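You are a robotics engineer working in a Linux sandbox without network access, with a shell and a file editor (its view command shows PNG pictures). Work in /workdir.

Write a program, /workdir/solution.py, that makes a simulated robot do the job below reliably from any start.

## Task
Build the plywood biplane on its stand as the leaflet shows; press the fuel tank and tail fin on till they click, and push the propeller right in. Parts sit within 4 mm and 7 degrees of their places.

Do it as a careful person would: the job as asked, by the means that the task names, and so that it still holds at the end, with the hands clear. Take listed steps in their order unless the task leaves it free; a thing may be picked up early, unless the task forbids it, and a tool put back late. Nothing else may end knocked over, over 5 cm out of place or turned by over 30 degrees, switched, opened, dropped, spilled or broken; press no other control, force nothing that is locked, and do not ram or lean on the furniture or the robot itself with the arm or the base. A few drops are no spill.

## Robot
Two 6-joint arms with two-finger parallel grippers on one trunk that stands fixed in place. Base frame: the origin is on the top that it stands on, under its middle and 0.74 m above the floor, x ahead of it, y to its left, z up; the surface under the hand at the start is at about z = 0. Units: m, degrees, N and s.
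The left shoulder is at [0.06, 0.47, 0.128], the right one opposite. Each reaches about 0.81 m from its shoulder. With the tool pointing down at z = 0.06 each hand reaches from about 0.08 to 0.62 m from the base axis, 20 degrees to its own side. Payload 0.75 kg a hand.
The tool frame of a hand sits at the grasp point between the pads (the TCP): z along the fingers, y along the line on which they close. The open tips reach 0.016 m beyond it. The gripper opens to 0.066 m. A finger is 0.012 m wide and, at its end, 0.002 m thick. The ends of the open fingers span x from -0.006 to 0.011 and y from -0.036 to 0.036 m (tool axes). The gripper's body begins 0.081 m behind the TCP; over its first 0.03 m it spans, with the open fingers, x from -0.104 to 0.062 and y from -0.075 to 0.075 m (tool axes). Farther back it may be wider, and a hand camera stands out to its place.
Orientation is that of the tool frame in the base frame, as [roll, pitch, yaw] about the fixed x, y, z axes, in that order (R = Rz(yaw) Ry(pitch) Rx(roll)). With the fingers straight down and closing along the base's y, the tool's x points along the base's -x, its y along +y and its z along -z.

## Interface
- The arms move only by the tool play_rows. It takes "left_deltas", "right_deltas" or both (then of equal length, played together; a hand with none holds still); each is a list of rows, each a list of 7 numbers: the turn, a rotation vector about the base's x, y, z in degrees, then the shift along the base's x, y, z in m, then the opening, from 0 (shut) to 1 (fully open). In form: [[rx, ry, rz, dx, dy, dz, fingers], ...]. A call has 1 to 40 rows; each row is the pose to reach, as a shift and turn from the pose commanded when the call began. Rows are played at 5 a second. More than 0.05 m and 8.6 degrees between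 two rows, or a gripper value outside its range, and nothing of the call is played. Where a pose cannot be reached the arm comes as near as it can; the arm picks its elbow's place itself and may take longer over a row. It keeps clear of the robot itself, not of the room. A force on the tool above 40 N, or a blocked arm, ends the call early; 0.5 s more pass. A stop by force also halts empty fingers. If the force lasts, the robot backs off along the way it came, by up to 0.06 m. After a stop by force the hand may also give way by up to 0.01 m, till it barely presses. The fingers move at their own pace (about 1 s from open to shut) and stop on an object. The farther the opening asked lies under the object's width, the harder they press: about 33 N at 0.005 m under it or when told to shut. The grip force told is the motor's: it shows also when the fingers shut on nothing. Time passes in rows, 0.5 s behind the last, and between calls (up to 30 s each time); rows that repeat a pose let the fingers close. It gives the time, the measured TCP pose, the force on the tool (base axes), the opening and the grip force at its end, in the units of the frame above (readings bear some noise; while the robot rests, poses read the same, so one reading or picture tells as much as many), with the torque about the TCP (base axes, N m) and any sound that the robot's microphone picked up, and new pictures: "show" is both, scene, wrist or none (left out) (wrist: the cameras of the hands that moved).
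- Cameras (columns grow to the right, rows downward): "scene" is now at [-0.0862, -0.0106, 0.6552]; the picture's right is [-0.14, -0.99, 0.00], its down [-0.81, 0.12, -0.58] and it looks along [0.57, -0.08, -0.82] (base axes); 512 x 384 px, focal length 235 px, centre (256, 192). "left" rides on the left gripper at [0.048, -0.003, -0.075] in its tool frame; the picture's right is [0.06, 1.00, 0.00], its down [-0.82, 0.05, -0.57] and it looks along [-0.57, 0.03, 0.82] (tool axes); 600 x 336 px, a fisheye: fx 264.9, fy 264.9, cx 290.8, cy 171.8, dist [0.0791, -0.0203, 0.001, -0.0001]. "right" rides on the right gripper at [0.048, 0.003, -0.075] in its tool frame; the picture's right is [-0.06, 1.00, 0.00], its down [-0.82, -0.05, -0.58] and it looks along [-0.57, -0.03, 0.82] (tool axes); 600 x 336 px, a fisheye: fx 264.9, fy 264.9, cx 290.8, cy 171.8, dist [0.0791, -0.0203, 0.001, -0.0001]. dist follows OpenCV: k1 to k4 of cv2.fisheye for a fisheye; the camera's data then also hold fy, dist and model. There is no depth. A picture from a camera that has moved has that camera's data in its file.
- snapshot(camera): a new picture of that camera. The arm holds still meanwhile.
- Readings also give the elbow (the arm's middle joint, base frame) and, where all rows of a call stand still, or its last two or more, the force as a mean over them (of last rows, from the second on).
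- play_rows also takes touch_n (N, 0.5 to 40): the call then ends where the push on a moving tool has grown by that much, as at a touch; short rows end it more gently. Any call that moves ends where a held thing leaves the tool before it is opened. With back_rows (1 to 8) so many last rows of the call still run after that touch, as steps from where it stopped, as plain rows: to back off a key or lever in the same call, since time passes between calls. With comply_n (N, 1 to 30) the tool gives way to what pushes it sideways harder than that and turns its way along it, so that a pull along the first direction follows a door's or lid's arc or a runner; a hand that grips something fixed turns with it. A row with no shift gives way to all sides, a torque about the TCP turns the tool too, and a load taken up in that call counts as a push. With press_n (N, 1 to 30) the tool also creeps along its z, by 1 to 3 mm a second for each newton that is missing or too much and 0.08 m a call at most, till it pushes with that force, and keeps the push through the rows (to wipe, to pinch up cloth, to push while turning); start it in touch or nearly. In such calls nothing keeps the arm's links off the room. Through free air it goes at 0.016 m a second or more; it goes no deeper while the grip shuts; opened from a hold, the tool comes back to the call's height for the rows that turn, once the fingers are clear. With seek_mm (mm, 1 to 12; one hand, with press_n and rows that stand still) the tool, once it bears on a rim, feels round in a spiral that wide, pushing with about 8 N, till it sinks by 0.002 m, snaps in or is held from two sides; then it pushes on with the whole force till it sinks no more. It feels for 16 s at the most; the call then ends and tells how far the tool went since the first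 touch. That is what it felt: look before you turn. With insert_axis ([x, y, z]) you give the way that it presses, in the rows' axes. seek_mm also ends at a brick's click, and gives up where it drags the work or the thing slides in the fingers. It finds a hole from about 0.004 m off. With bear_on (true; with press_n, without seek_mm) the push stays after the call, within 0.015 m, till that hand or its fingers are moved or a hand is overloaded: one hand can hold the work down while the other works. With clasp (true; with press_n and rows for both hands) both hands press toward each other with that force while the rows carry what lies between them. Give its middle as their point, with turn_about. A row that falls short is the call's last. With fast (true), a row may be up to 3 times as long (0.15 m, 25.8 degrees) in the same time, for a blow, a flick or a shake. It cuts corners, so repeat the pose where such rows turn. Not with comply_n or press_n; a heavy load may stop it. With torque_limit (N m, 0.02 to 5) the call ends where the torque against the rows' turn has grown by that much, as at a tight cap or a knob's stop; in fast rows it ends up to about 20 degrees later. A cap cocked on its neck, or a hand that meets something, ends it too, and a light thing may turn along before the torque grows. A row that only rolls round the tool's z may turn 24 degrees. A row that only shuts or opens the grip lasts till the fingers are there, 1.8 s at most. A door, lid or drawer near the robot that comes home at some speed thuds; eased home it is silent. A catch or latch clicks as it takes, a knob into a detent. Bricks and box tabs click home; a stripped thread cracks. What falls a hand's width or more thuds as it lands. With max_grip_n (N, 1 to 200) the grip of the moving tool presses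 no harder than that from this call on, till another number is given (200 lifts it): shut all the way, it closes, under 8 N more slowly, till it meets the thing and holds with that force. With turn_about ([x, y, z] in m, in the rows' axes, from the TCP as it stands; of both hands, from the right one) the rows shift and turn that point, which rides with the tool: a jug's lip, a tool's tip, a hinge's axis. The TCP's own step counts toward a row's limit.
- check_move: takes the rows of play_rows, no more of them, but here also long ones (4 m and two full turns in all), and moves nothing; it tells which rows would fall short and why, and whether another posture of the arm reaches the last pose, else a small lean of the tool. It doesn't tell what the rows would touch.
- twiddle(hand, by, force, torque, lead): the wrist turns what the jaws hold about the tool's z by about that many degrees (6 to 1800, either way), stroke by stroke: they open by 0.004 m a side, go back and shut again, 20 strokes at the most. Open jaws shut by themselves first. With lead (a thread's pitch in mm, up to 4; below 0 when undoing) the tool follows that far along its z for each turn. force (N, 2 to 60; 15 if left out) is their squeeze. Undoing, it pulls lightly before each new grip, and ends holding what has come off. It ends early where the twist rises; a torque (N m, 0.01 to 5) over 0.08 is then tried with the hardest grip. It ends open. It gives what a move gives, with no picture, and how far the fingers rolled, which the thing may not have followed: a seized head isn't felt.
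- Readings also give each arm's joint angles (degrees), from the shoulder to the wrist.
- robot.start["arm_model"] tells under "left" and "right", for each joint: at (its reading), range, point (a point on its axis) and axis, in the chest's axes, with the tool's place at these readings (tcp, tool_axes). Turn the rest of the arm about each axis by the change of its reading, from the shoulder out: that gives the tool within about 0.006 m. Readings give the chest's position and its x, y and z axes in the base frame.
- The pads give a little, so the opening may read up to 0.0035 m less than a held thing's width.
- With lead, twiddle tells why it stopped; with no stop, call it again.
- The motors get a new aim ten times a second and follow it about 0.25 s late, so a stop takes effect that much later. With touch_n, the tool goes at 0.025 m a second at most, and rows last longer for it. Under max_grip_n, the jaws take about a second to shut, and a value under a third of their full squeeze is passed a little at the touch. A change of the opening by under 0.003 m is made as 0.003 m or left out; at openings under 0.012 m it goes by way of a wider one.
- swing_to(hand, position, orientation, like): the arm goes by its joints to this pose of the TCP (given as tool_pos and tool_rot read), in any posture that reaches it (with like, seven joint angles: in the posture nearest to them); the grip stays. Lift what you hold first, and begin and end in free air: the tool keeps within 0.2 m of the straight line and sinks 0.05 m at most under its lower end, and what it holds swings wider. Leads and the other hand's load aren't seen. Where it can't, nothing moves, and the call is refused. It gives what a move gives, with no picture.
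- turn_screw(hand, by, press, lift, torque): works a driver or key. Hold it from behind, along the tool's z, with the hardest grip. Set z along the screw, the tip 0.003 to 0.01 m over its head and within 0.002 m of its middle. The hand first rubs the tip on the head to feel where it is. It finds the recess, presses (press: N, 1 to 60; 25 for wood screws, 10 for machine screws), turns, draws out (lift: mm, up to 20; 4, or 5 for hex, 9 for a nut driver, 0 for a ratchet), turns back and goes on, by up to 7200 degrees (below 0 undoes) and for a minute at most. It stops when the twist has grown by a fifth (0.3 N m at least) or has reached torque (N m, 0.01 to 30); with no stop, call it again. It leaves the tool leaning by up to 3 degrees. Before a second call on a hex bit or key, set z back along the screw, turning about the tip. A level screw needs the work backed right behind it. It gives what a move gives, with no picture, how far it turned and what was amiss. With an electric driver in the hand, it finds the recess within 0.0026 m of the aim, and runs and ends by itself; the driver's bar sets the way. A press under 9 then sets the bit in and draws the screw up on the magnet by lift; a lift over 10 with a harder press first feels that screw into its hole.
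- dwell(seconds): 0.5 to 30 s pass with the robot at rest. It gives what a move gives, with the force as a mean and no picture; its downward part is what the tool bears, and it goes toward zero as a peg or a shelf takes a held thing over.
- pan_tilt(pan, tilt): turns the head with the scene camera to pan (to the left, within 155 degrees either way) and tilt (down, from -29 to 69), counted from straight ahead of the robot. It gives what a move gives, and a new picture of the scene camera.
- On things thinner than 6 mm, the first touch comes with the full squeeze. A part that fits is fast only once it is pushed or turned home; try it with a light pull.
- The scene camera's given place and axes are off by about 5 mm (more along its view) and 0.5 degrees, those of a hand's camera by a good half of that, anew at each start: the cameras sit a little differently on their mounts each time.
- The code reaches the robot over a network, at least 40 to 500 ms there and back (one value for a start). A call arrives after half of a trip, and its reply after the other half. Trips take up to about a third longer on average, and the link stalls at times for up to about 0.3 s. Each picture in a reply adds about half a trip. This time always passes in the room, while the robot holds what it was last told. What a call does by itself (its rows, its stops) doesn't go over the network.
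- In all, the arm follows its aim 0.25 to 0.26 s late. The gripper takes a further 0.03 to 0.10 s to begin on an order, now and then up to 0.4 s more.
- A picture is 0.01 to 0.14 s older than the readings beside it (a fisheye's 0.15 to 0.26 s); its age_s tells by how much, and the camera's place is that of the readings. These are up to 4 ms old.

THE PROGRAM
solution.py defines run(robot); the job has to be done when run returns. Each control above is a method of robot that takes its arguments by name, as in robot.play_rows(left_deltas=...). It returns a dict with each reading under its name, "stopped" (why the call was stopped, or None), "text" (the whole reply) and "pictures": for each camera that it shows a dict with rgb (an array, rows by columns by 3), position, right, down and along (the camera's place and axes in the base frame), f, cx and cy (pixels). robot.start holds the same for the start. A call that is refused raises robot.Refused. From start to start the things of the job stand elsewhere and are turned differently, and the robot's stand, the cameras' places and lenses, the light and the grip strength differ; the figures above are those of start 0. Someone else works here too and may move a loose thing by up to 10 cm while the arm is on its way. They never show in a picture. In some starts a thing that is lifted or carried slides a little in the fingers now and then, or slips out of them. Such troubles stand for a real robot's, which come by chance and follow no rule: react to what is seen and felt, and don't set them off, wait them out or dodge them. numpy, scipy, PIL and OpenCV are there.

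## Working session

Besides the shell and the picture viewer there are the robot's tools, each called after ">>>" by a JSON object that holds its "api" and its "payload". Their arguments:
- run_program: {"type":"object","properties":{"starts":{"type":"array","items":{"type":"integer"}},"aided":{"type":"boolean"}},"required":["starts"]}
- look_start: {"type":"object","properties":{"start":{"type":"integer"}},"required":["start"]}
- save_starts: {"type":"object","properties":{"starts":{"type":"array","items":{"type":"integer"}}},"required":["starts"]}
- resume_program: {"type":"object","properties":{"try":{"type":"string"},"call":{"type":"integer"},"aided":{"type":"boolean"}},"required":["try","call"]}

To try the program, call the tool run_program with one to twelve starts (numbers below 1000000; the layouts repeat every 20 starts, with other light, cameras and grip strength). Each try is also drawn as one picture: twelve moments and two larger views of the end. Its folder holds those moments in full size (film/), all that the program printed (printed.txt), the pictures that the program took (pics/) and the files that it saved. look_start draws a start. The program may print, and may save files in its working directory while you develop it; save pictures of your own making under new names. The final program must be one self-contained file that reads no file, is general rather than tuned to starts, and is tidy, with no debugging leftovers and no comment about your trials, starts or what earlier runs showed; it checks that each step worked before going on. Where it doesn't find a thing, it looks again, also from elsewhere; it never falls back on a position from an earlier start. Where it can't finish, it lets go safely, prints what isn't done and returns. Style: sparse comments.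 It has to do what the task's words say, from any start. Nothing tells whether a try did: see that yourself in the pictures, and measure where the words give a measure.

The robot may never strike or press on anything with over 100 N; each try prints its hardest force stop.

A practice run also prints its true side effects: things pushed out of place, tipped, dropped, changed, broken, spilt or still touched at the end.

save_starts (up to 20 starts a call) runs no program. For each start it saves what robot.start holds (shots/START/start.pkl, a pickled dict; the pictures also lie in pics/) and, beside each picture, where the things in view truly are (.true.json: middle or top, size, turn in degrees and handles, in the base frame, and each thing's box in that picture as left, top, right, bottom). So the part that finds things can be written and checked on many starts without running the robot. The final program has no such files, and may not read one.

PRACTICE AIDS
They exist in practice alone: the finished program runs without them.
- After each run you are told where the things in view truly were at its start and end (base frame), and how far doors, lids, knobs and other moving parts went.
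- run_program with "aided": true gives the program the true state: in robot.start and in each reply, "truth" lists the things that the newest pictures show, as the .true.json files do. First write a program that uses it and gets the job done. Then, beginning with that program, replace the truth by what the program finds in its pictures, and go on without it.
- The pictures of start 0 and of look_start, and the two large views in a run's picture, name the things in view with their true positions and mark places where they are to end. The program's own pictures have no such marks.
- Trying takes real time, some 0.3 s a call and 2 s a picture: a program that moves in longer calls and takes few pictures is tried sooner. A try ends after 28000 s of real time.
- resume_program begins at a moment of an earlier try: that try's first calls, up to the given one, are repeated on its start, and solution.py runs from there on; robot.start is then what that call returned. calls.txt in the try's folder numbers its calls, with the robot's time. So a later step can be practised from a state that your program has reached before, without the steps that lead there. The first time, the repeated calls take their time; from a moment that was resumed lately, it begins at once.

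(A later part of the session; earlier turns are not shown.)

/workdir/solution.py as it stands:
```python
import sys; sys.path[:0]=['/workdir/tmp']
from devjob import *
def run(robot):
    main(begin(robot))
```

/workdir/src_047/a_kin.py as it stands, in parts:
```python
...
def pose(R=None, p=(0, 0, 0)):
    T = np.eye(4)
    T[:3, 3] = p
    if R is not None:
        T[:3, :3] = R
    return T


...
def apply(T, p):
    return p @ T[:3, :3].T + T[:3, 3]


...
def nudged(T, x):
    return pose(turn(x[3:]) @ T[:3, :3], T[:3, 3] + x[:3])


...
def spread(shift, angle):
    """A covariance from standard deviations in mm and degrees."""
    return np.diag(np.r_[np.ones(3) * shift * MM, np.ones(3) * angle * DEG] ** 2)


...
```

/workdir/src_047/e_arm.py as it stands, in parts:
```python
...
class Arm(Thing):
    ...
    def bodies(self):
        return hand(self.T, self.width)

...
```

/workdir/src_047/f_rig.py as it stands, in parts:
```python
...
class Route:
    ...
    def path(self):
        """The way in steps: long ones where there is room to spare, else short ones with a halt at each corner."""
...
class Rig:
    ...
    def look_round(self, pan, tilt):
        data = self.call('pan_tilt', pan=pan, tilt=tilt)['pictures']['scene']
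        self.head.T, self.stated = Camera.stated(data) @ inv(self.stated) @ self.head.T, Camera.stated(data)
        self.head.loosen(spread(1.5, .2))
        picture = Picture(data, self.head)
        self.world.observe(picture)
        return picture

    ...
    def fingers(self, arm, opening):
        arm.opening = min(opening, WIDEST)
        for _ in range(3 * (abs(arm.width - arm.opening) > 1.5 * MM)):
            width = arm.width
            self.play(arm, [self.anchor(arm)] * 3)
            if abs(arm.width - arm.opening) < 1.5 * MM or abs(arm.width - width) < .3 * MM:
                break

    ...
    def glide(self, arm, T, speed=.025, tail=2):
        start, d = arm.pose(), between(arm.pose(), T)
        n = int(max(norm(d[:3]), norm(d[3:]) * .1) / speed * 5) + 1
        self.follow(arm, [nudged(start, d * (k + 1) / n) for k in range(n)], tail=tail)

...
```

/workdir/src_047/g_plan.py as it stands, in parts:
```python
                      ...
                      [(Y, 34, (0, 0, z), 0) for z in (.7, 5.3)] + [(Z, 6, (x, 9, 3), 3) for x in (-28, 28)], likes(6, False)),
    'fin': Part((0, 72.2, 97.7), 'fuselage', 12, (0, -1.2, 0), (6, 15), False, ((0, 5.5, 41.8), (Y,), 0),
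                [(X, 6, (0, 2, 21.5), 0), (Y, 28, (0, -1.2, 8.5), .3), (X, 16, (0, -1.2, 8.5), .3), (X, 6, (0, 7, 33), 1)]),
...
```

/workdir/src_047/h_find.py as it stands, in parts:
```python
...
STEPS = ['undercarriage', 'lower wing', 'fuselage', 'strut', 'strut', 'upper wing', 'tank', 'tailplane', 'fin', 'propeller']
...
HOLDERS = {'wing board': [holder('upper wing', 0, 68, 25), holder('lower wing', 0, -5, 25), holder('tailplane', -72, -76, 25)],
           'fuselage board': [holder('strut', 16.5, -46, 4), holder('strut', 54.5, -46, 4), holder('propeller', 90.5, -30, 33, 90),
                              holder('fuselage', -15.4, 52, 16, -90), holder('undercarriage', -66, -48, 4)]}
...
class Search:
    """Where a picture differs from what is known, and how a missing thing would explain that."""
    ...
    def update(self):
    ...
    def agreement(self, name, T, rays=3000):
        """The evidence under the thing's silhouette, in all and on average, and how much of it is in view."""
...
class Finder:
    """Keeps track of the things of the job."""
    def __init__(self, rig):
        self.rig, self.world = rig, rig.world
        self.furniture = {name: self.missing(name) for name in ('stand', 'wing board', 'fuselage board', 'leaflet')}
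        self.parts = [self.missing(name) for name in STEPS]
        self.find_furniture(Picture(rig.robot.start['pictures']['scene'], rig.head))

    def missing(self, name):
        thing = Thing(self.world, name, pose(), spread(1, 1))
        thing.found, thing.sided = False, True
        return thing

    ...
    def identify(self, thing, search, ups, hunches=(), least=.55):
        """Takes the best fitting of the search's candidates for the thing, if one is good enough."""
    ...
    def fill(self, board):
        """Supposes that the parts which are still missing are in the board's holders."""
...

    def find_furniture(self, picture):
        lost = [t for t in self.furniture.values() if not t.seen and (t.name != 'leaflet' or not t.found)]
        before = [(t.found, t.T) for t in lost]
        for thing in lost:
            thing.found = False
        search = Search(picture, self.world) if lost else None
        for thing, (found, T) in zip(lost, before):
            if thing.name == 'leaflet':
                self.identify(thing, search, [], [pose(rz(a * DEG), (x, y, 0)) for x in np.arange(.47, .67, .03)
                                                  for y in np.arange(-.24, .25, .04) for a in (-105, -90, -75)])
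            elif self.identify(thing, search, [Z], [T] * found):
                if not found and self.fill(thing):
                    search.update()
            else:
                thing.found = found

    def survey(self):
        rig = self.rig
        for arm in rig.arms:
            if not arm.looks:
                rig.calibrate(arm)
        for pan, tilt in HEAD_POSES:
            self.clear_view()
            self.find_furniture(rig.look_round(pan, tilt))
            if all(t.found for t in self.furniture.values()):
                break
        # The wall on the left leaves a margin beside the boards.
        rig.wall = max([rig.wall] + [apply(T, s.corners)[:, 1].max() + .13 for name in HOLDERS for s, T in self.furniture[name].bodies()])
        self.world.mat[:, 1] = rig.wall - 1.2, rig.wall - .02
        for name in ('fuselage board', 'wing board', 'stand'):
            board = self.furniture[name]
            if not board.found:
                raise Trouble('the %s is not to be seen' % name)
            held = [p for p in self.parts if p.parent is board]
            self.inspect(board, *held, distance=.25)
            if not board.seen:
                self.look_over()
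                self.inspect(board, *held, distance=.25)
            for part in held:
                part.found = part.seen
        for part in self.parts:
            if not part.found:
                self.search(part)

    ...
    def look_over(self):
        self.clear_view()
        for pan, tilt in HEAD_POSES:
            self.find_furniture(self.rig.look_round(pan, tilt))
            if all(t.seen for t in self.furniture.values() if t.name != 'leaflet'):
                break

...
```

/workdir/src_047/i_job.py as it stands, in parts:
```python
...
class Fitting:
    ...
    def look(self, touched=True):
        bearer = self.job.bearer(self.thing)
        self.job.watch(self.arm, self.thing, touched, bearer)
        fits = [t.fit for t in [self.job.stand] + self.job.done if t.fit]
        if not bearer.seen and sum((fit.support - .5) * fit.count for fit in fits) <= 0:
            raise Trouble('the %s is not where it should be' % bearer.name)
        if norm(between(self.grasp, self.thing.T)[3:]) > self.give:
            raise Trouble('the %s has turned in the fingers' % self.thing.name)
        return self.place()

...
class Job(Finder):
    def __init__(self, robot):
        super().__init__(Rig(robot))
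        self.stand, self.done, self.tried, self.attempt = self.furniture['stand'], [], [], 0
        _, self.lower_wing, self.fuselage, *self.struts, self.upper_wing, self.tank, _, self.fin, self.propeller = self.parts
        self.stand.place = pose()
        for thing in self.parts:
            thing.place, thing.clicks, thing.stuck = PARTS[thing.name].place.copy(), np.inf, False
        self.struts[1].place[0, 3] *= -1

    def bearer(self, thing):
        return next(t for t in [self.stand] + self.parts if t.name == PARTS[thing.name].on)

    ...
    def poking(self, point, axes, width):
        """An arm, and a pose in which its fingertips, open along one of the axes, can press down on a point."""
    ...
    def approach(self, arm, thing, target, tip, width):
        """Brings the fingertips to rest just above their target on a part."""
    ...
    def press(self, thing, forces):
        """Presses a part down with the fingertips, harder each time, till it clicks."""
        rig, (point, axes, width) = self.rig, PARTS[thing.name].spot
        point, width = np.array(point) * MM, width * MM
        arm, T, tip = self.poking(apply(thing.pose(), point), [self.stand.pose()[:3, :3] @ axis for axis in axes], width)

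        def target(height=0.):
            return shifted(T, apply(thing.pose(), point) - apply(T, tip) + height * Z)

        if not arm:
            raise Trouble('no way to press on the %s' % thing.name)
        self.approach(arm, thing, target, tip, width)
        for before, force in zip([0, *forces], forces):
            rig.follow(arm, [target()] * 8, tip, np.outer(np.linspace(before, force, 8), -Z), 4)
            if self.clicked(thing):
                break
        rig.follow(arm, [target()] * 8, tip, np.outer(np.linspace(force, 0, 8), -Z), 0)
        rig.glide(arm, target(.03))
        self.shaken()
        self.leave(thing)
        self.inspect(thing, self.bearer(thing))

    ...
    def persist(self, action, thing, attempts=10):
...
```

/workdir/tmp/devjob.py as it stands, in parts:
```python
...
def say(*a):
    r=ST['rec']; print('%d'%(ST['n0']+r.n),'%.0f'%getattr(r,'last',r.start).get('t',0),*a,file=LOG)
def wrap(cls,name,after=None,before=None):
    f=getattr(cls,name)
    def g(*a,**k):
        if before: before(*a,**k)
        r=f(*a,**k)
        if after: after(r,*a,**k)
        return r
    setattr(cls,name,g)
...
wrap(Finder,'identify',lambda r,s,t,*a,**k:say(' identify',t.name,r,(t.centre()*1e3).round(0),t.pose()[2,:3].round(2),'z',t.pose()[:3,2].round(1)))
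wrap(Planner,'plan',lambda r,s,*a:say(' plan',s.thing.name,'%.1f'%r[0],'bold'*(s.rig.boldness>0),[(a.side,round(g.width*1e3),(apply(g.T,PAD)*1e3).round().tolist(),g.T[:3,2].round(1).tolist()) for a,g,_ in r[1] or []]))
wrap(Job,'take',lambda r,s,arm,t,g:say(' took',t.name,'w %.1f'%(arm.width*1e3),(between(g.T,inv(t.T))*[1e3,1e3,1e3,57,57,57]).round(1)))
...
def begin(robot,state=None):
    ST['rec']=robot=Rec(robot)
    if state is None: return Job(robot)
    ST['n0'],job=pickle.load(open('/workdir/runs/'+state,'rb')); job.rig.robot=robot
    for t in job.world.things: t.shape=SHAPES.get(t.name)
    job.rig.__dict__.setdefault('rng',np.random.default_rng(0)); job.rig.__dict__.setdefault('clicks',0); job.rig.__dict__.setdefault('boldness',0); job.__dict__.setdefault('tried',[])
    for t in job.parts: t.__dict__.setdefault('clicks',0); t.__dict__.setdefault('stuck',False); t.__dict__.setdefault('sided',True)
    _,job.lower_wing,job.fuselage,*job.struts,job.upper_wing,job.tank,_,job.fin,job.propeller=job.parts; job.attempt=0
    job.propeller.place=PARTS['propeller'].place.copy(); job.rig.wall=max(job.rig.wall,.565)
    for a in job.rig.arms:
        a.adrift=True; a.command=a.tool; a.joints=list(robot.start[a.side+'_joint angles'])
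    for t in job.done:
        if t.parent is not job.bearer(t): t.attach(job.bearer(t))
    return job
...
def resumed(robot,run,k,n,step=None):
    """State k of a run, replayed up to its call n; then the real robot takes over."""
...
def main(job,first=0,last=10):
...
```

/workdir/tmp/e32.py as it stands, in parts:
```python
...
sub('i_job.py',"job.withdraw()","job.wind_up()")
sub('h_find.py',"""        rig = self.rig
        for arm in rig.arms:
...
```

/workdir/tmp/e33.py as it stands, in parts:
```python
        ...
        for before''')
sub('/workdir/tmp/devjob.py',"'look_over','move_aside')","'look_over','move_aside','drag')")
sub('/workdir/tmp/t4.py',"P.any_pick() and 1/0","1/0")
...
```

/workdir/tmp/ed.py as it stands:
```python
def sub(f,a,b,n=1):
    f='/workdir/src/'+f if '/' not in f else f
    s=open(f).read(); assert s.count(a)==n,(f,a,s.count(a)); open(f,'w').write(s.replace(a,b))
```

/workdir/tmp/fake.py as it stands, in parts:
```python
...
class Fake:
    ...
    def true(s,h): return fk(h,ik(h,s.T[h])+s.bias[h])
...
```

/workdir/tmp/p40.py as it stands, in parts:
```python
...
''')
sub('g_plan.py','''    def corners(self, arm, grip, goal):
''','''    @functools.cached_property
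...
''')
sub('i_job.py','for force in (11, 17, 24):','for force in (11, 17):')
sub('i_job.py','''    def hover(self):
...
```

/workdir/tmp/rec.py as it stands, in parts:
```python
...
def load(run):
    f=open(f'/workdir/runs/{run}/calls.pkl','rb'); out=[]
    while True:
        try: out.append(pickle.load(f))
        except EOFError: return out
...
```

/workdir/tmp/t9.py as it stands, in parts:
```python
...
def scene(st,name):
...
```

```bash
cd /workdir && export OMP_NUM_THREADS=1 && cat > tmp/lf.py <<'E'
import sys; sys.path[:0]=['/workdir/src','/workdir/tmp']
import os; os.chdir('/workdir/tmp')
import pickle
from i_job import *
def first(run,n):
    f=open(f'/workdir/runs/{run}/calls.pkl','rb'); return [pickle.load(f) for _ in range(n)]
class End(BaseException): pass
class R:
    class Refused(Exception): pass
    def __init__(s,run): s.C=first(run,20); s.start=s.C[0][2]; s.n=0
    def __getattr__(s,k):
        def f(**kw):
            s.n+=1
            if s.n>=len(s.C) or s.C[s.n][0]!=k: raise End
            return s.C[s.n][2]
        return f
c0=Search.candidates
def cand(s,name,ups,h=()):
    r=c0(s,name,ups,h)
    if name=='leaflet':
        best=max((s.agreement(name,T,500)[:2] for T in h),key=lambda a:a[0])
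        print('   best hunch',np.round(best,1),[(round(c[0],2),int(c[1]),round(c[2],2),round(c[3],2),(c[4][:2,3]*1e3).round().tolist(),round(np.arctan2(c[4][1,0],c[4][0,0])/DEG),c[5].count) for c in sorted(r,key=lambda c:-c[0])[:3]])
    return r
Search.candidates=cand
for run in sys.argv[1:]:
    print(run); r=R(run)
    try: j=Job(r); j.survey()
    except End: pass
E
time python3 tmp/lf.py 047_start257 047_start266 046_start249 042_start229 040_start205 037_start172 036_start153 036_start158 034_start81 047_start243 2>&1 | cut -c1-260; python3 - <<'E'
import json,glob
for k in (17,6,9,5,12,13,18,1,3):
    for p in glob.glob(f'/workdir/shots/{k}/pics/*scene.true.json'):
        d=json.load(open(p)); L=d if isinstance(d,list) else d.get('things',d)
        for t in L:
            if 'leaf' in t['name']: print(k,{a:b for a,b in t.items() if a!='name'})
E
```

```text
047_start257
   best hunch [-49.9  -0. ] []
   best hunch [-149.4   -0. ] []
   best hunch [-254.1   -0. ] []
   best hunch [120.6   0. ] [(np.float64(0.7), -1766, np.float32(-0.14), np.float64(1.0), [604.0, 48.0], -88, np.int64(125))]
   best hunch [-49.2  -0. ] []
047_start266
   best hunch [1.5779e+03 2.0000e-01] [(np.float64(0.86), 2222, np.float32(0.27), np.float64(0.69), [598.0, 65.0], -94, np.int64(50)), (np.float64(0.85), 2287, np.float32(0.27), np.float64(0.69), [598.0, 65.0], -94, np.int64(50)), (np.float64(0.85), 2269, np.f
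   best hunch [1.6976e+03 1.0000e-01] [(np.float64(0.77), 2362, np.float32(0.2), np.float64(1.0), [596.0, 67.0], -94, np.int64(126)), (np.float64(0.77), 2372, np.float32(0.2), np.float64(1.0), [596.0, 67.0], -94, np.int64(126)), (np.float64(0.77), 2389, np.flo
   best hunch [2.2694e+03 2.0000e-01] [(np.float64(0.7), 2523, np.float32(0.18), np.float64(1.0), [595.0, 67.0], -94, np.int64(155)), (np.float64(0.7), 2634, np.float32(0.19), np.float64(1.0), [595.0, 66.0], -94, np.int64(155)), (np.float64(0.7), 2581, np.floa
   best hunch [2.2818e+03 2.0000e-01] [(np.float64(0.73), 3061, np.float32(0.22), np.float64(1.0), [597.0, 67.0], -94, np.int64(150)), (np.float64(0.73), 3061, np.float32(0.22), np.float64(1.0), [597.0, 67.0], -94, np.int64(150)), (np.float64(0.73), 3065, np.f
   best hunch [2.2456e+03 2.0000e-01] [(np.float64(0.79), 2929, np.float32(0.24), np.float64(1.0), [596.0, 67.0], -95, np.int64(129)), (np.float64(0.79), 2946, np.float32(0.24), np.float64(1.0), [596.0, 67.0], -95, np.int64(129)), (np.float64(0.79), 2941, np.f
046_start249
   best hunch [1.9571e+03 2.0000e-01] [(np.float64(0.63), 2748, np.float32(0.24), np.float64(1.0), [585.0, -77.0], -86, np.int64(111)), (np.float64(0.63), 2748, np.float32(0.24), np.float64(1.0), [585.0, -77.0], -86, np.int64(111)), (np.float64(0.63), 2747, np
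   best hunch [2.9055e+03 2.0000e-01] [(np.float64(0.67), 3151, np.float32(0.27), np.float64(1.0), [589.0, -85.0], -87, np.int64(132)), (np.float64(0.67), 3133, np.float32(0.26), np.float64(1.0), [589.0, -85.0], -87, np.int64(132)), (np.float64(0.66), 3160, np
   best hunch [2.6388e+03 2.0000e-01] [(np.float64(0.64), 3270, np.float32(0.22), np.float64(1.0), [590.0, -86.0], -87, np.int64(161)), (np.float64(0.64), 3271, np.float32(0.22), np.float64(1.0), [590.0, -86.0], -87, np.int64(161)), (np.float64(0.64), 3220, np
   best hunch [1.9511e+03 2.0000e-01] [(np.float64(0.71), 3074, np.float32(0.25), np.float64(1.0), [589.0, -85.0], -87, np.int64(129)), (np.float64(0.71), 2911, np.float32(0.24), np.float64(1.0), [589.0, -85.0], -87, np.int64(129)), (np.float64(0.71), 2942, np
   best hunch [2.5943e+03 2.0000e-01] [(np.float64(0.67), 3777, np.float32(0.26), np.float64(1.0), [590.0, -86.0], -87, np.int64(155)), (np.float64(0.66), 3777, np.float32(0.26), np.float64(1.0), [590.0, -86.0], -87, np.int64(155)), (np.float64(0.66), 3779, np
042_start229
   best hunch [1.1504e+03 2.0000e-01] [(np.float64(0.89), 989, np.float32(0.17), np.float64(1.0), [588.0, -79.0], -87, np.int64(54)), (np.float64(0.89), 992, np.float32(0.17), np.float64(1.0), [588.0, -79.0], -87, np.int64(54)), (np.float64(0.89), 989, np.floa
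   best hunch [1.927e+03 2.000e-01] [(np.float64(0.78), 2505, np.float32(0.26), np.float64(1.0), [589.0, -85.0], -87, np.int64(99)), (np.float64(0.78), 2510, np.float32(0.26), np.float64(1.0), [589.0, -85.0], -87, np.int64(99)), (np.float64(0.78), 2506, np.flo
   best hunch [2.3974e+03 2.0000e-01] [(np.float64(0.67), 2435, np.float32(0.2), np.float64(1.0), [588.0, -86.0], -87, np.int64(145)), (np.float64(0.67), 2435, np.float32(0.2), np.float64(1.0), [589.0, -86.0], -87, np.int64(145)), (np.float64(0.67), 2544, np.f
   best hunch [2.2399e+03 2.0000e-01] [(np.float64(0.8), 2760, np.float32(0.28), np.float64(1.0), [589.0, -85.0], -87, np.int64(102)), (np.float64(0.79), 2773, np.float32(0.28), np.float64(1.0), [589.0, -85.0], -87, np.int64(101)), (np.float64(0.78), 2773, np.
   best hunch [1.9966e+03 2.0000e-01] [(np.float64(0.77), 3070, np.float32(0.26), np.float64(1.0), [589.0, -86.0], -87, np.int64(110)), (np.float64(0.77), 3071, np.float32(0.26), np.float64(1.0), [589.0, -86.0], -87, np.int64(110)), (np.float64(0.76), 3071, np
040_start205
   best hunch [1.0374e+03 2.0000e-01] [(np.float64(0.77), 938, np.float32(0.15), np.float64(1.0), [589.0, 50.0], -85, np.int64(55)), (np.float64(0.76), 891, np.float32(0.15), np.float64(1.0), [589.0, 50.0], -85, np.int64(54)), (np.float64(0.74), 983, np.float3
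   best hunch [2.7697e+03 3.0000e-01] [(np.float64(0.8), 2762, np.float32(0.28), np.float64(1.0), [582.0, 44.0], -86, np.int64(99)), (np.float64(0.79), 2764, np.float32(0.28), np.float64(1.0), [582.0, 44.0], -86, np.int64(99)), (np.float64(0.79), 2763, np.floa
   best hunch [-107.3   -0. ] []
   best hunch [-350.2   -0. ] []
   best hunch [-417.9   -0. ] []
037_start172
   best hunch [4.493e+02 1.000e-01] [(np.float64(0.91), 343, np.float32(0.04), np.float64(1.0), [598.0, 107.0], -96, np.int64(58)), (np.float64(0.88), 448, np.float32(0.06), np.float64(1.0), [596.0, 99.0], -96, np.int64(62))]
   best hunch [1.2526e+03 1.0000e-01] [(np.float64(0.84), 1072, np.float32(0.1), np.float64(1.0), [590.0, 100.0], -95, np.int64(103)), (np.float64(0.83), 1072, np.float32(0.1), np.float64(1.0), [590.0, 100.0], -95, np.int64(103)), (np.float64(0.82), 1049, np.f
   best hunch [1.281e+03 1.000e-01] [(np.float64(0.75), 1254, np.float32(0.1), np.float64(1.0), [589.0, 100.0], -96, np.int64(142)), (np.float64(0.74), 1287, np.float32(0.1), np.float64(1.0), [589.0, 100.0], -95, np.int64(143)), (np.float64(0.73), 1210, np.flo
   best hunch [1.0109e+03 1.0000e-01] [(np.float64(0.77), 1137, np.float32(0.09), np.float64(1.0), [590.0, 100.0], -95, np.int64(132)), (np.float64(0.77), 1145, np.float32(0.09), np.float64(1.0), [590.0, 100.0], -95, np.int64(131)), (np.float64(0.77), 1124, np
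   best hunch [1.2287e+03 1.0000e-01] [(np.float64(0.83), 1526, np.float32(0.14), np.float64(1.0), [589.0, 100.0], -95, np.int64(107)), (np.float64(0.83), 1483, np.float32(0.14), np.float64(1.0), [589.0, 100.0], -95, np.int64(107)), (np.float64(0.83), 1501, np
036_start153
   best hunch [1.5727e+03 2.0000e-01] [(np.float64(0.65), 1812, np.float32(0.17), np.float64(1.0), [555.0, -52.0], -91, np.int64(107)), (np.float64(0.65), 1900, np.float32(0.18), np.float64(1.0), [555.0, -52.0], -91, np.int64(109)), (np.float64(0.52), 1941, np
   best hunch [1.9551e+03 2.0000e-01] [(np.float64(0.65), 2260, np.float32(0.17), np.float64(1.0), [558.0, -50.0], -91, np.int64(153)), (np.float64(0.65), 2295, np.float32(0.17), np.float64(1.0), [558.0, -50.0], -91, np.int64(153)), (np.float64(0.65), 2273, np
   best hunch [2.269e+03 1.000e-01] [(np.float64(0.62), 2841, np.float32(0.17), np.float64(1.0), [559.0, -51.0], -92, np.int64(170)), (np.float64(0.61), 2909, np.float32(0.17), np.float64(1.0), [558.0, -51.0], -91, np.int64(170)), (np.float64(0.61), 2752, np.f
   best hunch [2.3172e+03 2.0000e-01] [(np.float64(0.65), 2821, np.float32(0.2), np.float64(1.0), [558.0, -51.0], -91, np.int64(158)), (np.float64(0.64), 2819, np.float32(0.2), np.float64(1.0), [558.0, -51.0], -91, np.int64(158)), (np.float64(0.64), 2818, np.f
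   best hunch [2.4057e+03 2.0000e-01] [(np.float64(0.63), 2781, np.float32(0.17), np.float64(1.0), [559.0, -51.0], -92, np.int64(171)), (np.float64(0.62), 2793, np.float32(0.17), np.float64(1.0), [559.0, -51.0], -92, np.int64(170)), (np.float64(0.61), 2815, np
036_start158
   best hunch [1.0673e+03 2.0000e-01] [(np.float64(0.77), 1216, np.float32(0.17), np.float64(1.0), [608.0, 158.0], -92, np.int64(71)), (np.float64(0.77), 1146, np.float32(0.16), np.float64(1.0), [608.0, 159.0], -93, np.int64(71)), (np.float64(0.75), 1186, np.f
   best hunch [1.432e+03 1.000e-01] [(np.float64(0.75), 1597, np.float32(0.16), np.float64(1.0), [606.0, 144.0], -92, np.int64(102)), (np.float64(0.75), 1634, np.float32(0.16), np.float64(1.0), [606.0, 144.0], -92, np.int64(102)), (np.float64(0.74), 1652, np.f
   best hunch [1.747e+03 2.000e-01] [(np.float64(0.67), 1503, np.float32(0.13), np.float64(1.0), [605.0, 144.0], -92, np.int64(135)), (np.float64(0.66), 1314, np.float32(0.11), np.float64(1.0), [606.0, 144.0], -92, np.int64(135)), (np.float64(0.65), 1457, np.f
   best hunch [1.6863e+03 1.0000e-01] [(np.float64(0.72), 1959, np.float32(0.14), np.float64(1.0), [603.0, 144.0], -91, np.int64(113)), (np.float64(0.7), 2335, np.float32(0.17), np.float64(1.0), [605.0, 144.0], -92, np.int64(135)), (np.float64(0.7), 2336, np.f
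   best hunch [1.386e+03 1.000e-01] [(np.float64(0.77), 1606, np.float32(0.16), np.float64(1.0), [605.0, 144.0], -92, np.int64(97)), (np.float64(0.77), 1642, np.float32(0.17), np.float64(1.0), [605.0, 144.0], -92, np.int64(97)), (np.float64(0.76), 1606, np.flo
034_start81
   best hunch [-41.4  -0. ] []
   best hunch [-5.51e+02 -1.00e-01] []
   best hunch [-329.7   -0. ] []
   best hunch [-82.6  -0. ] []
   best hunch [-6.3 -0. ] []
047_start243
   best hunch [6.0176e+03 6.0000e-01] [(np.float64(0.84), 5850, np.float32(0.59), np.float64(1.0), [535.0, 69.0], -92, np.int64(80)), (np.float64(0.79), 6763, np.float32(0.68), np.float64(1.0), [542.0, 69.0], -92, np.int64(104)), (np.float64(0.79), 6763, np.fl
17 {'centre': [0.606, 0.045, 0.133], 'size': [0.42, 0.193, 0.265], 'yaw': -89.0, 'tilt': 0, 'foot_top_z': [0.0, 0.265], 'box': [219, 7, 347, 123]}
6 {'centre': [0.598, 0.067, 0.133], 'size': [0.42, 0.193, 0.265], 'yaw': -95.0, 'tilt': 0, 'foot_top_z': [0.0, 0.265], 'box': [190, 0, 347, 122]}
9 {'centre': [0.59, -0.081, 0.133], 'size': [0.42, 0.193, 0.265], 'yaw': -86.0, 'tilt': 0, 'foot_top_z': [0.0, 0.265], 'box': [208, 33, 349, 142]}
5 {'centre': [0.585, 0.051, 0.133], 'size': [0.42, 0.193, 0.265], 'yaw': -86.0, 'tilt': 0, 'foot_top_z': [0.0, 0.265], 'box': [209, 85, 318, 164]}
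12 {'centre': [0.591, 0.094, 0.133], 'size': [0.42, 0.193, 0.265], 'yaw': -96.0, 'tilt': 0, 'foot_top_z': [0.0, 0.265], 'box': [195, 95, 330, 202]}
13 {'centre': [0.562, -0.054, 0.133], 'size': [0.42, 0.193, 0.265], 'yaw': -92.0, 'tilt': 0, 'foot_top_z': [0.0, 0.265], 'box': [196, 57, 334, 158]}
18 {'centre': [0.604, 0.146, 0.133], 'size': [0.42, 0.193, 0.265], 'yaw': -93.0, 'tilt': 0, 'foot_top_z': [0.0, 0.265], 'box': [182, 21, 311, 142]}
1 {'centre': [0.602, 0.047, 0.133], 'size': [0.42, 0.193, 0.265], 'yaw': -93.0, 'tilt': 0, 'foot_top_z': [0.0, 0.265], 'box': [199, 91, 319, 185]}
3 {'centre': [0.546, 0.076, 0.133], 'size': [0.42, 0.193, 0.265], 'yaw': -92.0, 'tilt': 0, 'foot_top_z': [0.0, 0.265], 'box': [177, 84, 308, 177]}
real	0m52.029s
user	0m51.600s
sys	0m0.394s
```

```bash
cd /workdir && export OMP_NUM_THREADS=1 && cat > tmp/lf2.py <<'E'
import sys; sys.path[:0]=['/workdir/src','/workdir/tmp']
import os,json,glob,time; os.chdir('/workdir/tmp')
import pickle
from i_job import *
def first(run,n):
    f=open(f'/workdir/runs/{run}/calls.pkl','rb'); return [pickle.load(f) for _ in range(n)]
class End(BaseException): pass
class R:
    class Refused(Exception): pass
    def __init__(s,run): s.C=first(run,17); s.start=s.C[0][2]; s.n=0
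    def __getattr__(s,k):
        def f(**kw):
            s.n+=1
            if s.n>=len(s.C) or s.C[s.n][0]!=k: raise End
            return s.C[s.n][2]
        return f
def truth(k):
    d=json.load(open(glob.glob(f'/workdir/shots/{k%20}/pics/*scene.true.json')[0])); L=d if isinstance(d,list) else d.get('things',d)
    return next((t for t in L if 'leaf' in t['name']),None)
f0=Finder.find_furniture; i0=Finder.identify
Finder.identify=lambda s,t,*a,**k: False if t.name=='leaflet' else i0(s,t,*a,**k)
def ff(s,picture):
    f0(s,picture); t0=time.time()
    L=s.furniture['leaflet']; known=s.world.bodies(L)+FEET; res=[]
    for x,y in itertools.product((.5,.55,.6,.65),(-.2,-.1,0,.1,.2)):
        T=pose(rz(-np.pi/2),(x,y,0))
        fit=Fit(picture,[(L.shape,T)],known,T[:3,3],spread(np.array([20,35,.1]),np.array([.02,.02,5])))
        T=nudged(T,fit.motion); res.append((fit.support,fit.count,T))
    def e(T): return np.r_[(T[:2,3]-TR['centre'][:2])*1e3,np.arctan2(T[1,0],T[0,0])/DEG-TR['yaw']].round().astype(int)
    res.sort(key=lambda r:-(r[0]-.3)*r[1])
    good=[r for r in res if norm(e(r[2])[:2])<30]; bad=[r for r in res if norm(e(r[2])[:2])>=30]
    print('   ','OK ' if good and res[0] is good[0] else 'BAD',*['%.2f/%d%s'%(r[0],r[1],e(r[2])) for r in good[:1]+bad[:1]],len(good),'%.1fs'%(time.time()-t0))
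Finder.find_furniture=ff
for run in sys.argv[1:]:
    run=os.path.basename(run); TR=truth(int(run.split('start')[1])); print(run); r=R(run)
    try: j=Job(r); j.survey()
    except End: pass
E
(time python3 tmp/lf2.py 047_start257 047_start266 046_start249 042_start229 040_start205 037_start172 036_start153 036_start158 034_start81 2>&1 | cut -c1-160) > tmp/lf_a.txt 2>&1 & python3 tmp/lf2.py runs/046_start24[1-8] runs/046_start25* runs/047_start2[4-5][0-4] > tmp/lf_b.txt 2>&1; wait; cat tmp/lf_a.txt tmp/lf_b.txt
```

```text
047_start257
    OK  0.63/86[-8  4 -1] 0.48/106[ -36 -210   -6] 7 0.3s
    OK  0.78/105[-3  2  0] 0.55/91[ -74 -309   -1] 7 0.3s
    OK  0.67/148[-3  2  0] 0.48/139[ -20 -212   -7] 7 0.4s
047_start266
    OK  0.87/52[ 0 -3  1] 0.51/71[ -6 -81   0] 5 0.3s
    OK  0.77/132[-3  0  0] 0.47/141[ -10 -109    0] 8 0.3s
    OK  0.69/155[-2  0  1] 0.45/126[ 116 -311    6] 8 0.4s
046_start249
    OK  0.64/114[-5  4  0] 0.46/99[-9 63  0] 4 0.4s
    OK  0.68/134[ 0 -5 -1] 0.51/101[   6 -116   -1] 4 0.3s
    OK  0.64/161[-1 -5 -1] 0.41/140[   8 -115   -1] 4 0.4s
042_start229
    OK  0.90/54[-2  2 -1] 0.76/55[-3 37  0] 4 0.3s
    OK  0.80/99[-1 -4 -1] 0.52/81[   7 -115    0] 5 0.3s
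    OK  0.67/145[-2 -5 -1] 0.44/128[   7 -115    0] 4 0.4s
040_start205
    OK  0.75/53[ 4 -1  1] 0.68/60[  7 -49   0] 4 0.3s
    OK  0.80/99[-2 -7  0] 0.43/94[-8 99  0] 8 0.3s
    OK  0.61/141[-2 -7  0] 0.35/143[   8 -112    1] 8 0.3s
037_start172
    OK  0.90/58[ 7 12  0] 0.69/70[ -6 -99  -1] 4 0.3s
    OK  0.85/103[-1  6  1] 0.52/104[ -11 -103    1] 4 0.3s
    OK  0.74/145[-2  5  1] 0.50/149[ -12 -104    1] 5 0.4s
036_start153
    OK  0.66/108[-7  2  1] 0.47/102[  -9 -111    1] 5 0.3s
    OK  0.65/153[-4  4  1] 0.39/139[  -5 -106    1] 6 0.4s
    OK  0.62/170[-4  3  1] 0.39/163[  -5 -104    1] 6 0.4s
036_start158
    OK  0.76/71[ 4 11  1] 0.49/78[  -2 -102    0] 6 0.3s
    OK  0.76/102[ 2 -2  1] 0.45/103[ -67 -317    2] 7 0.3s
    OK  0.66/135[ 2 -2  1] 0.41/118[ -73 -312    4] 7 0.3s
034_start81
    OK  0.75/52[4 7 1] 0.53/84[  -1 -102    0] 5 0.2s
    OK  0.76/99[-2  1  1] 0.48/98[  -5 -105    1] 7 0.3s
    OK  0.69/129[-3  1  1] 0.42/139[  -6 -108    0] 7 0.3s

real	0m32.350s
user	0m31.303s
sys	0m0.443s
046_start241
    OK  0.82/115[-2 -6  2] 0.52/138[  -7 -116    0] 7 0.3s
    OK  0.82/142[-3 -1  1] 0.51/147[ -15 -108   -2] 7 0.3s
046_start242
    OK  0.82/92[14 -1  0] 0.50/136[   8 -111    0] 3 0.3s
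    OK  0.84/144[ 4 -4  0] 0.55/145[   0 -111    1] 3 0.3s
046_start244
    OK  0.80/87[11  0  0] 0.50/89[ 10 109  -1] 4 0.3s
    OK  0.78/163[1 1 0] 0.46/162[   4 -105    0] 4 0.4s
046_start245
    OK  0.82/45[-5  5  0] 0.69/49[ -3 -46  -1] 6 0.3s
    OK  0.94/90[-3 -6  0] 0.54/89[   3 -113   -2] 8 0.2s
046_start246
    OK  0.68/88[2 9 0] 0.48/122[ -11 -104   -1] 6 0.3s
    OK  0.93/90[-3 -2  1] 0.54/91[ -11 -114    0] 8 0.2s
046_start248
    OK  0.98/41[-6  5  0] 0.61/77[  30 -203    0] 3 0.3s
    OK  0.81/155[-1  5  0] 0.54/128[ -54 -209   -6] 4 0.4s
046_start250
    OK  0.74/74[-4 -8  0] 0.70/61[  -1 -118    1] 5 0.3s
    OK  0.86/155[-9 -2  0] 0.59/157[ -17 -114    0] 4 0.4s
046_start253
    OK  0.77/94[8 1 1] 0.65/96[   5 -108    1] 5 0.3s
    OK  0.91/106[-2  2  0] 0.60/89[  -9 -106   -2] 7 0.3s
046_start255
    OK  0.91/92[12 -6  0] 0.67/95[   5 -106    2] 3 0.3s
    OK  0.87/149[0 0 0] 0.57/150[  -7 -108    2] 3 0.3s
046_start256
    OK  0.79/56[-1 -5 -1] 0.57/98[   3 -111    0] 3 0.3s
    OK  0.94/100[ 1 -6 -1] 0.64/81[-1 99  0] 3 0.3s
046_start259
    OK  1.00/38[-13   5   0] 0.54/98[-17 116   0] 5 0.3s
    OK  0.79/156[-8  4  0] 0.45/156[  -1 -103    0] 5 0.4s
047_start243
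    OK  0.81/105[-4 -7  1] 0.52/137[ -15 -219   -2] 5 0.3s
    OK  0.94/98[ 2 -2  0] 0.61/98[  -2 -110    0] 6 0.3s
047_start251
    OK  0.72/86[-1  4  0] 0.46/108[-8 85 -1] 4 0.3s
    OK  0.89/115[-6  2  1] 0.64/86[   5 -104    1] 6 0.3s
047_start252
    OK  0.72/96[-17   3   0] 0.51/92[-26 -63   0] 3 0.4s
    OK  0.82/152[-4  6  1] 0.52/155[ -12 -103    2] 5 0.4s
047_start254
    OK  0.90/64[-8  7  0] 0.69/64[   7 -102    0] 4 0.2s
    OK  0.94/94[-2  2  0] 0.63/75[-15 112   0] 4 0.3s
```

```bash
cd /workdir/tmp && cat ed.py && python3 - <<'E'
from ed import sub
sub('h_find.py','''    def find_furniture(self, picture):
        lost = [t for t in self.furniture.values() if not t.seen and (t.name != 'leaflet' or not t.found)]
        before = [(t.found, t.T) for t in lost]
        for thing in lost:
            thing.found = False
        search = Search(picture, self.world) if lost else None
        for thing, (found, T) in zip(lost, before):
            if thing.name == 'leaflet':
                self.identify(thing, search, [], [pose(rz(a * DEG), (x, y, 0)) for x in np.arange(.47, .67, .03)
                                                  for y in np.arange(-.24, .25, .04) for a in (-105, -90, -75)])
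            elif self.identify(thing, search, [Z], [T] * found):
                if not found and self.fill(thing):
                    search.update()
            else:
                thing.found = found
''','''    def backing(self, base):
        """How well the last picture bore out a thing and what is on it."""
        fits = [t.fit for t in [base] + self.parts if t.fit and (t is base or t.on(base))]
        return sum(fit.support * fit.count for fit in fits) / max(sum(fit.count for fit in fits), 1)

    def find_furniture(self, picture):
        self.stand.seen &= self.backing(self.stand) > .62
        lost = [t for t in self.furniture.values() if not t.seen]
        before = [(t.found, t.T) for t in lost]
        for thing in lost:
            thing.found = False
        search = Search(picture, self.world) if lost else None
        for thing, (found, T) in zip(lost, before):
            if not self.identify(thing, search, [Z], [T] * found):
                thing.found = found
            elif not found and self.fill(thing):
                search.update()
        if not self.leaflet.found:
            self.find_leaflet(picture)

    def find_leaflet(self, picture):
        """The leaflet stands at the far side, often against the light, and shows by its edges alone."""
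        doubt, others = spread(np.array([20, 35, .1]), np.array([.02, .02, 5])), self.world.bodies() + FEET
        guesses = [pose(rz(-np.pi / 2), (x, y, 0)) for x in (.5, .55, .6, .65) for y in (-.2, -.1, 0, .1, .2)]
        fits = [(Fit(picture, [(self.leaflet.shape, T)], others, T[:3, 3], doubt), T) for T in guesses]
        fit, T = max(fits, key=lambda f: (f[0].support - .3) * f[0].count)
        if fit.support > .57 and fit.count > 75:
            self.leaflet.T, self.leaflet.found = nudged(T, fit.motion), True
''',1)
sub('h_find.py','''        self.furniture = {name: self.missing(name) for name in ('stand', 'wing board', 'fuselage board', 'leaflet')}
        self.parts = [self.missing(name) for name in STEPS]
''','''        self.furniture = {name: self.missing(name) for name in ('stand', *HOLDERS)}
        self.stand, self.leaflet, self.parts = self.furniture['stand'], self.missing('leaflet'), [self.missing(name) for name in STEPS]
''',1)
sub('h_find.py',"if all(t.found for t in self.furniture.values()):","if all(t.found for t in (*self.furniture.values(), self.leaflet)):",1)
sub('h_find.py',"if all(t.seen for t in self.furniture.values() if t.name != 'leaflet'):","if all(t.seen for t in self.furniture.values()):",1)
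sub('i_job.py',"self.stand, self.done, self.tried, self.attempt = self.furniture['stand'], [], [], 0","self.done, self.tried, self.attempt = [], [], 0",1)
sub('i_job.py','''        fits = [t.fit for t in [self.job.stand] + self.job.done if t.fit]
        if not bearer.seen and sum((fit.support - .5) * fit.count for fit in fits) <= 0:
''','''        if not bearer.seen and self.job.backing(self.job.stand) < .5:
''',1)
E
grep -n "furniture" ../src/*.py | grep -v "^../src/h_find" ; grep -n "def spread" -A6 ../src/*.py; grep -n 'leaflet' ../src/*.py devjob.py fake.py
```

```text
def sub(f,a,b,n=1):
    f='/workdir/src/'+f if '/' not in f else f
    s=open(f).read(); assert s.count(a)==n,(f,a,s.count(a)); open(f,'w').write(s.replace(a,b))
../src/i_job.py:589:            self.furniture[name].loosen(*self.furniture[name].doubt())
../src/a_kin.py:93:def spread(shift, angle):
../src/a_kin.py-94-    """A covariance from standard deviations in mm and degrees."""
../src/a_kin.py-95-    return np.diag(np.r_[np.ones(3) * shift * MM, np.ones(3) * angle * DEG] ** 2)
../src/a_kin.py-96-
../src/a_kin.py-97-
../src/a_kin.py-98-SHOULDER = {'left': np.array([.06, .47, .128]), 'right': np.array([.06, -.47, .128])}
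../src/a_kin.py-99-UPPER_ARM, FOREARM, WRIST_TO_TCP = np.array([.05955, 0, .3]), .3, .1998
../src/c_parts.py:55:    'leaflet': Shape(Prism('x', -210, 210, [[(-96, 0), (96, 0), (70, 265), (60, 265)]], 'white', 'white'), step=15 * MM),
../src/d_world.py:212:        return self.bodies() if self.name != 'leaflet' else []
../src/h_find.py:169:        self.stand, self.leaflet, self.parts = self.furniture['stand'], self.missing('leaflet'), [self.missing(name) for name in STEPS]
../src/h_find.py:232:        if not self.leaflet.found:
../src/h_find.py:233:            self.find_leaflet(picture)
../src/h_find.py:235:    def find_leaflet(self, picture):
../src/h_find.py:236:        """The leaflet stands at the far side, often against the light, and shows by its edges alone."""
../src/h_find.py:239:        fits = [(Fit(picture, [(self.leaflet.shape, T)], others, T[:3, 3], doubt), T) for T in guesses]
../src/h_find.py:242:            self.leaflet.T, self.leaflet.found = nudged(T, fit.motion), True
../src/h_find.py:252:            if all(t.found for t in (*self.furniture.values(), self.leaflet)):
```

```bash
cd /workdir/tmp && python3 - <<'E'
from ed import sub
sub('g_plan.py',"((0, 5.5, 41.8), (Y,), 0),","((0, -1.2, 12.9), (X,), 7.5),",1)
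sub('i_job.py','''        point, width = np.array(point) * MM, width * MM
        arm, T, tip = self.poking(apply(thing.pose(), point), [self.stand.pose()[:3, :3] @ axis for axis in axes], width)
''','''        point, wide = np.array(point) * MM, width and max(width, 16) * MM
        arm, T, tip = self.poking(apply(thing.pose(), point), [self.stand.pose()[:3, :3] @ axis for axis in axes], wide)
''',1)
sub('i_job.py','''        self.approach(arm, thing, target, tip, width)
        for before''','''        self.approach(arm, thing, target, tip, wide)
        rig.fingers(arm, width * MM)
        for before''',1)
sub('i_job.py','''np.outer(np.linspace(force, 0, 8), -Z), 0)
        rig.glide(arm, target(.03))''','''np.outer(np.linspace(force, 0, 8), -Z), 0)
        rig.fingers(arm, wide)
        rig.glide(arm, target(.03))''',1)
sub('/workdir/tmp/devjob.py',"    job.rig.__dict__.setdefault('rng'","    if 'leaflet' in job.furniture: job.leaflet=job.furniture.pop('leaflet')\n    job.rig.__dict__.setdefault('rng'",1)
sub('/workdir/tmp/devjob.py',"wrap(Planner,'plan'","wrap(Finder,'find_leaflet',lambda r,s,p:say(' leaflet',s.leaflet.found,(s.leaflet.T[:2,3]*1e3).round()))\nwrap(Planner,'plan'",1)
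E
cd /workdir; W=170 bash tmp/ll.sh 047_start257 385 440; sed -n '395,436p' runs/047_start257/calls.txt | cut -c1-100; cat tmp/popl.py
```

```text
385 look *stand:0.00/0 *fusel:0.78/226 upper:0.56/106 *fin:0.71/84
385 stage [-2.6 2.6 14. 1. 0. 0. 0.] seen [-2.9 2.1 13.5] rot [1.1 0.6 5.9] S [279.4 75.8]
387 look *stand:0.00/0 *fusel:0.84/237 upper:0.75/93 *fin:0.66/113
387 stage [-2.6 2.6 4. 1. 0. 0. 0.] seen [-2. 3.6 2.9] rot [0. -0.4 0.5] S [279.5 75.7]
390 look *stand:0.98/48 lower:0.87/16 *fusel:0.81/227 upper:0.82/83 *fin:0.67/96
390 stage [0.6 -0.6 -1. 1. 0.2 -0.2 -2.] seen [1.1 -0.4 -3.7] rot [-0.1 -2.5 -1.1] S [279.3 76.1]
392 look *stand:0.90/43 fusel:0.95/36 lower:0.77/37 *fusel:0.79/192 upper:0.83/51 *fin:0.76/66
392 stage [0.6 -0.2 -4.2 0. 0.1 -0.1 -2.] seen [1.7 0.3 -7.9] rot [-0.3 -1.3 1.1] S [279.5 76.]
394 look *stand:0.97/56 fusel:0.97/37 lower:0.81/46 *fusel:0.73/188 upper:0.86/45 *fin:0.63/48
394 stage [0. 0. -12. 0. -0. -0. -2.5] seen [2. 0.1 -10.5] rot [-0.3 0.7 -0.4] S [279.6 75.5]
401 look *stand:0.95/36 fusel:0.91/27 lower:0.68/56 *fusel:0.72/183 upper:0.83/91 *fin:0.35/77
401 TROUBLE the fin is not where it should be
401 > recover fin
407 look stand:0.82/20 lower:0.74/56 fusel:0.72/107 upper:0.91/132 *fin:0.56/103
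407 misfit fin [0.3 1.7 0.5 0.3]
407 > press fin (12, 19, 26)
410 look *stand:0.85/42 fusel:0.87/47 lower:0.71/53 fusel:0.77/111 upper:0.94/112 *fin:0.62/93
413 look stand:0.85/51 lower:0.85/65 fusel:0.78/128 upper:0.93/120 *fin:0.71/95
422 look stand:0.89/51 fusel:0.84/75 lower:0.86/106 *fusel:0.73/82 upper:0.82/212 *fin:0.85/98
422 misfit fin [0.2 1.9 2. 1.4]
422 > press fin (22, 27)
424 look *stand:0.90/43 fusel:0.88/79 lower:0.72/52 fusel:0.78/111 upper:0.94/124 *fin:0.70/95
427 look stand:0.83/49 lower:0.91/64 fusel:0.74/124 upper:0.92/119 *fin:0.80/104
436 look stand:0.34/37 fusel:0.34/73 lower:0.05/94 *fusel:0.48/74 upper:0.18/208 *fin:0.87/97
436 misfit fin [5.1 4.3 8.4 1.]
436 TROUBLE the fin is not home
436 > recover fin
439 look stand:0.23/48 fusel:0.83/63 lower:0.07/114 fusel:0.50/77 upper:0.14/228 *fin:0.87/96
439 misfit fin [4.6 4.6 8.7 0.9]
439 plan fin 0.3 [('left', 6, [0.0, 2.0, 22.0], [0.0, 0.0, -1.0])]
395 883.5 s play_rows
396 886.5 s play_rows
397 889.6 s play_rows
398 891.6 s play_rows
399 893.1 s play_rows
400 895.7 s play_rows
401 895.9 s snapshot
402 897.8 s dwell
403 900.6 s play_rows
404 907.6 s play_rows
405 913.1 s play_rows
406 914.5 s play_rows
407 914.7 s snapshot
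408 920.4 s play_rows
409 924.9 s play_rows
410 925.1 s snapshot
411 927.1 s play_rows
412 929.5 s play_rows
413 929.7 s snapshot
414 932.8 s play_rows
415 935.9 s play_rows
416 938.9 s play_rows
417 942.0 s play_rows
418 944.2 s play_rows
419 946.6 s play_rows
420 949.3 s play_rows
421 951.4 s play_rows
422 951.5 s snapshot
423 954.5 s play_rows
424 954.6 s snapshot
425 957.0 s play_rows
426 959.5 s play_rows
427 959.6 s snapshot
428 962.8 s play_rows
429 965.6 s play_rows
430 968.7 s play_rows
431 971.7 s play_rows
432 973.9 s play_rows
433 976.6 s play_rows
434 979.3 s play_rows
435 981.5 s play_rows
436 981.6 s snapshot
import sys; sys.path[:0]=['/workdir/tmp']
from rec import *
import numpy as np
run,a,b=sys.argv[1],int(sys.argv[2]),int(sys.argv[3]); C=load(run)
for i in range(a,b+1):
    k,kw,r=C[i]
    if k!='play_rows': print(i,k); continue
    s='left' if 'left_deltas' in kw else 'right'; d=np.array(kw[s+'_deltas'])
    print(i,s,len(d),'last',(d[-1]*[1,1,1,1e3,1e3,1e3,66]).round(1),'pos',(np.array(r[s+'_tool_pos'])*1e3).round(1),'rot',r[s+'_tool_rot'],'F',r[s+'_contact_force'],'T',r[s+'_torque'],'w',r[s+'_width'],extra(r)[-40:])
```

```bash
cd /workdir; cat tmp/stub_r.py; for r in runs/043* runs/044* runs/045*; do echo "== $r"; cat $r/solution.py; done; grep -l resumed runs/*/solution.py | tail -3; grep saved runs/047_start257/log.txt
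```

```text
import sys; sys.path[:0]=['/workdir/tmp']
from devjob import *
def run(robot):
    job=auto(robot,'038_start186/state_7.pkl','042_start239/state_10.pkl','042_start234/state_10.pkl','034_start105/state_10.pkl')
    if len(job.done)==7: job.done.pop()
    elif job.rig.clicks==2 and ST['n0']==pickle.load(open('/workdir/runs/042_start234/state_10.pkl','rb'))[0]: job.rig.clicks=1
    main(job)
== runs/043_start186
import sys; sys.path[:0]=['/workdir/tmp']
from devjob import *
def run(robot):
    job=auto(robot,'038_start186/state_7.pkl','042_start239/state_10.pkl','042_start234/state_10.pkl','034_start105/state_10.pkl')
    if len(job.done)==7: job.done.pop()
    elif job.rig.clicks==2 and ST['n0']==pickle.load(open('/workdir/runs/042_start234/state_10.pkl','rb'))[0]: job.rig.clicks=1
    main(job)
== runs/044_start239
import sys; sys.path[:0]=['/workdir/tmp']
from devjob import *
def run(robot):
    job=auto(robot,'038_start186/state_7.pkl','042_start239/state_10.pkl','042_start234/state_10.pkl','034_start105/state_10.pkl')
    if len(job.done)==7: job.done.pop()
    elif job.rig.clicks==2 and ST['n0']==pickle.load(open('/workdir/runs/042_start234/state_10.pkl','rb'))[0]: job.rig.clicks=1
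    main(job)
== runs/045_start234
import sys; sys.path[:0]=['/workdir/tmp']
from devjob import *
def run(robot):
    job=auto(robot,'038_start186/state_7.pkl','042_start239/state_10.pkl','042_start234/state_10.pkl','034_start105/state_10.pkl')
    if len(job.done)==7: job.done.pop()
    elif job.rig.clicks==2 and ST['n0']==pickle.load(open('/workdir/runs/042_start234/state_10.pkl','rb'))[0]: job.rig.clicks=1
    main(job)
runs/021_start7/solution.py
runs/039_start182/solution.py
39 0 saved 0 call 39
72 0 saved 1 call 72
122 0 saved 2 call 122
160 0 saved 3 call 160
189 0 saved 4 call 189
221 0 saved 5 call 221
265 0 saved 6 call 265
320 0 saved 7 call 320
350 0 saved 8 call 350
```

```bash
cd /workdir; export OMP_NUM_THREADS=1; cat runs/039_start182/solution.py; mkdir -p /tmp/w && cd /tmp/w && cat > /workdir/tmp/stub_r.py <<'E'
import sys; sys.path[:0]=['/workdir/tmp']
from devjob import *
def step(j):
    for a in j.rig.arms: a.adrift=False
    j.fin.clicks=j.rig.clicks; j.persist(j.fit,j.fin)
def run(robot):
    job,_=resumed(robot,'047_start257',8,407,step)
    for a in job.rig.arms: a.adrift=True; a.command=a.tool
    say('resumed',job.fin.parent.name,job.rig.clicks)
    if robot is None: return
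    job.find_leaflet(job.rig.look_round(0,55))
    job.persist(job.fit,job.fin)
    main(job)
E
python3 - <<'E'
import sys; sys.path[:0]=['/workdir/tmp']
from stub_r import *
class D:
    start={}; Refused=Exception
try: run(D())
except Exception as e: print(repr(e))
E
tail -8 log.txt
```

```text
import sys; sys.path[:0]=['/workdir/tmp']
from devjob import *
def run(robot):
    job,_=resumed(robot,'038_start182',7,298,lambda j:j.persist(j.fit,j.parts[7]))
    main(job)
the fin has turned in the fingers
the fin is not where it should be
AttributeError("'D' object has no attribute 'pan_tilt'")
394 0    stage [  0.    0.  -12.    0.   -0.   -0.   -2.5] read [ -4.6  -1.6 -10.7] seen [  1.3  -0.  -10.4] rot [-0.5  1.2 -2.4] S [279.6  75.5]
401 0   look *stand:0.98/36 fusel:0.91/27 under:0.78/81 lower:0.71/57 *fusel:0.74/184 strut:0.94/54 strut:0.63/48 upper:0.85/91 tailp:0.82/51 *fin:0.33/75
401 0  TROUBLE the fin is not where it should be
401 0  > recover fin
407 0   look stand:0.82/19 wing :1.00/63 lower:0.75/56 fusel:0.72/107 strut:0.99/19 upper:0.91/132 tank:0.90/43 tailp:0.87/76 *fin:0.54/102
407 0    misfit fin [0.5 2.  1.  0.8]
407 0  > press fin (12, 19, 26)
407 0 resumed fuselage 1
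```

```bash
cd /workdir; cp tmp/stub_r.py solution.py
```

```text
(no output)
```

>>> {"api": "resume_program", "payload": {"try": "047_start257", "call": 407}}

```text
start 257: the program ran to its end; ended at 1377 s after 199 calls; force stops 0; side effects: none; picture: runs/048_start257/film.png
truly, at the start (base frame, m): biplane stand middle [0.285, 0.077, 0.041], turned 89.0 degrees; undercarriage middle [0.311, -0.128, 0.04], turned -88.0 degrees; lower wing middle [0.328, 0.439, 0.028], turned -90.0 degrees; fuselage middle [0.413, -0.175, 0.051], turned -178.0 degrees; wing strut middle [0.316, -0.21, 0.036], turned -88.0 degrees; wing strut middle [0.317, -0.248, 0.036], turned -88.0 degrees; upper wing middle [0.401, 0.438, 0.028], turned -90.0 degrees; tailplane middle [0.258, 0.512, 0.028], turned -90.0 degrees; propeller middle [0.335, -0.284, 0.043], turned 2.0 degrees; fuel tank middle [0.192, 0.434, 0.007], turned -108.0 degrees; tail fin middle [0.153, 0.268, 0.006], turned -55.0 degrees; fuselage parts board middle [0.361, -0.192, 0.025], turned -88.0 degrees; wing parts board middle [0.333, 0.439, 0.013], turned -90.0 degrees; biplane leaflet middle [0.606, 0.045, 0.133], turned -89.0 degrees
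truly, at the end (base frame, m): biplane stand middle [0.283, 0.074, 0.041], turned 87.0 degrees; undercarriage middle [0.309, 0.073, 0.043], turned -93.0 degrees; lower wing middle [0.309, 0.073, 0.063], turned 87.0 degrees; fuselage middle [0.281, 0.074, 0.101], turned 87.0 degrees; wing strut middle [0.313, 0.15, 0.092], turned 87.0 degrees; wing strut middle [0.305, -0.005, 0.092], turned -93.0 degrees; upper wing middle [0.309, 0.073, 0.121], turned 87.0 degrees; tailplane middle [0.212, 0.078, 0.095], turned 86.0 degrees; propeller middle [0.359, 0.07, 0.086], turned 87.0 degrees; fuel tank middle [0.309, 0.073, 0.131], turned -93.0 degrees; tail fin middle [0.211, 0.078, 0.12], turned 86.0 degrees; wing parts board middle [0.333, 0.439, 0.013], turned -90.0 degrees; fuselage parts board middle [0.359, -0.194, 0.025], turned -88.0 degrees; biplane leaflet middle [0.606, 0.045, 0.133], turned -89.0 degrees
the fin has turned in the fingers
the fin is not where it should be
done 10
```

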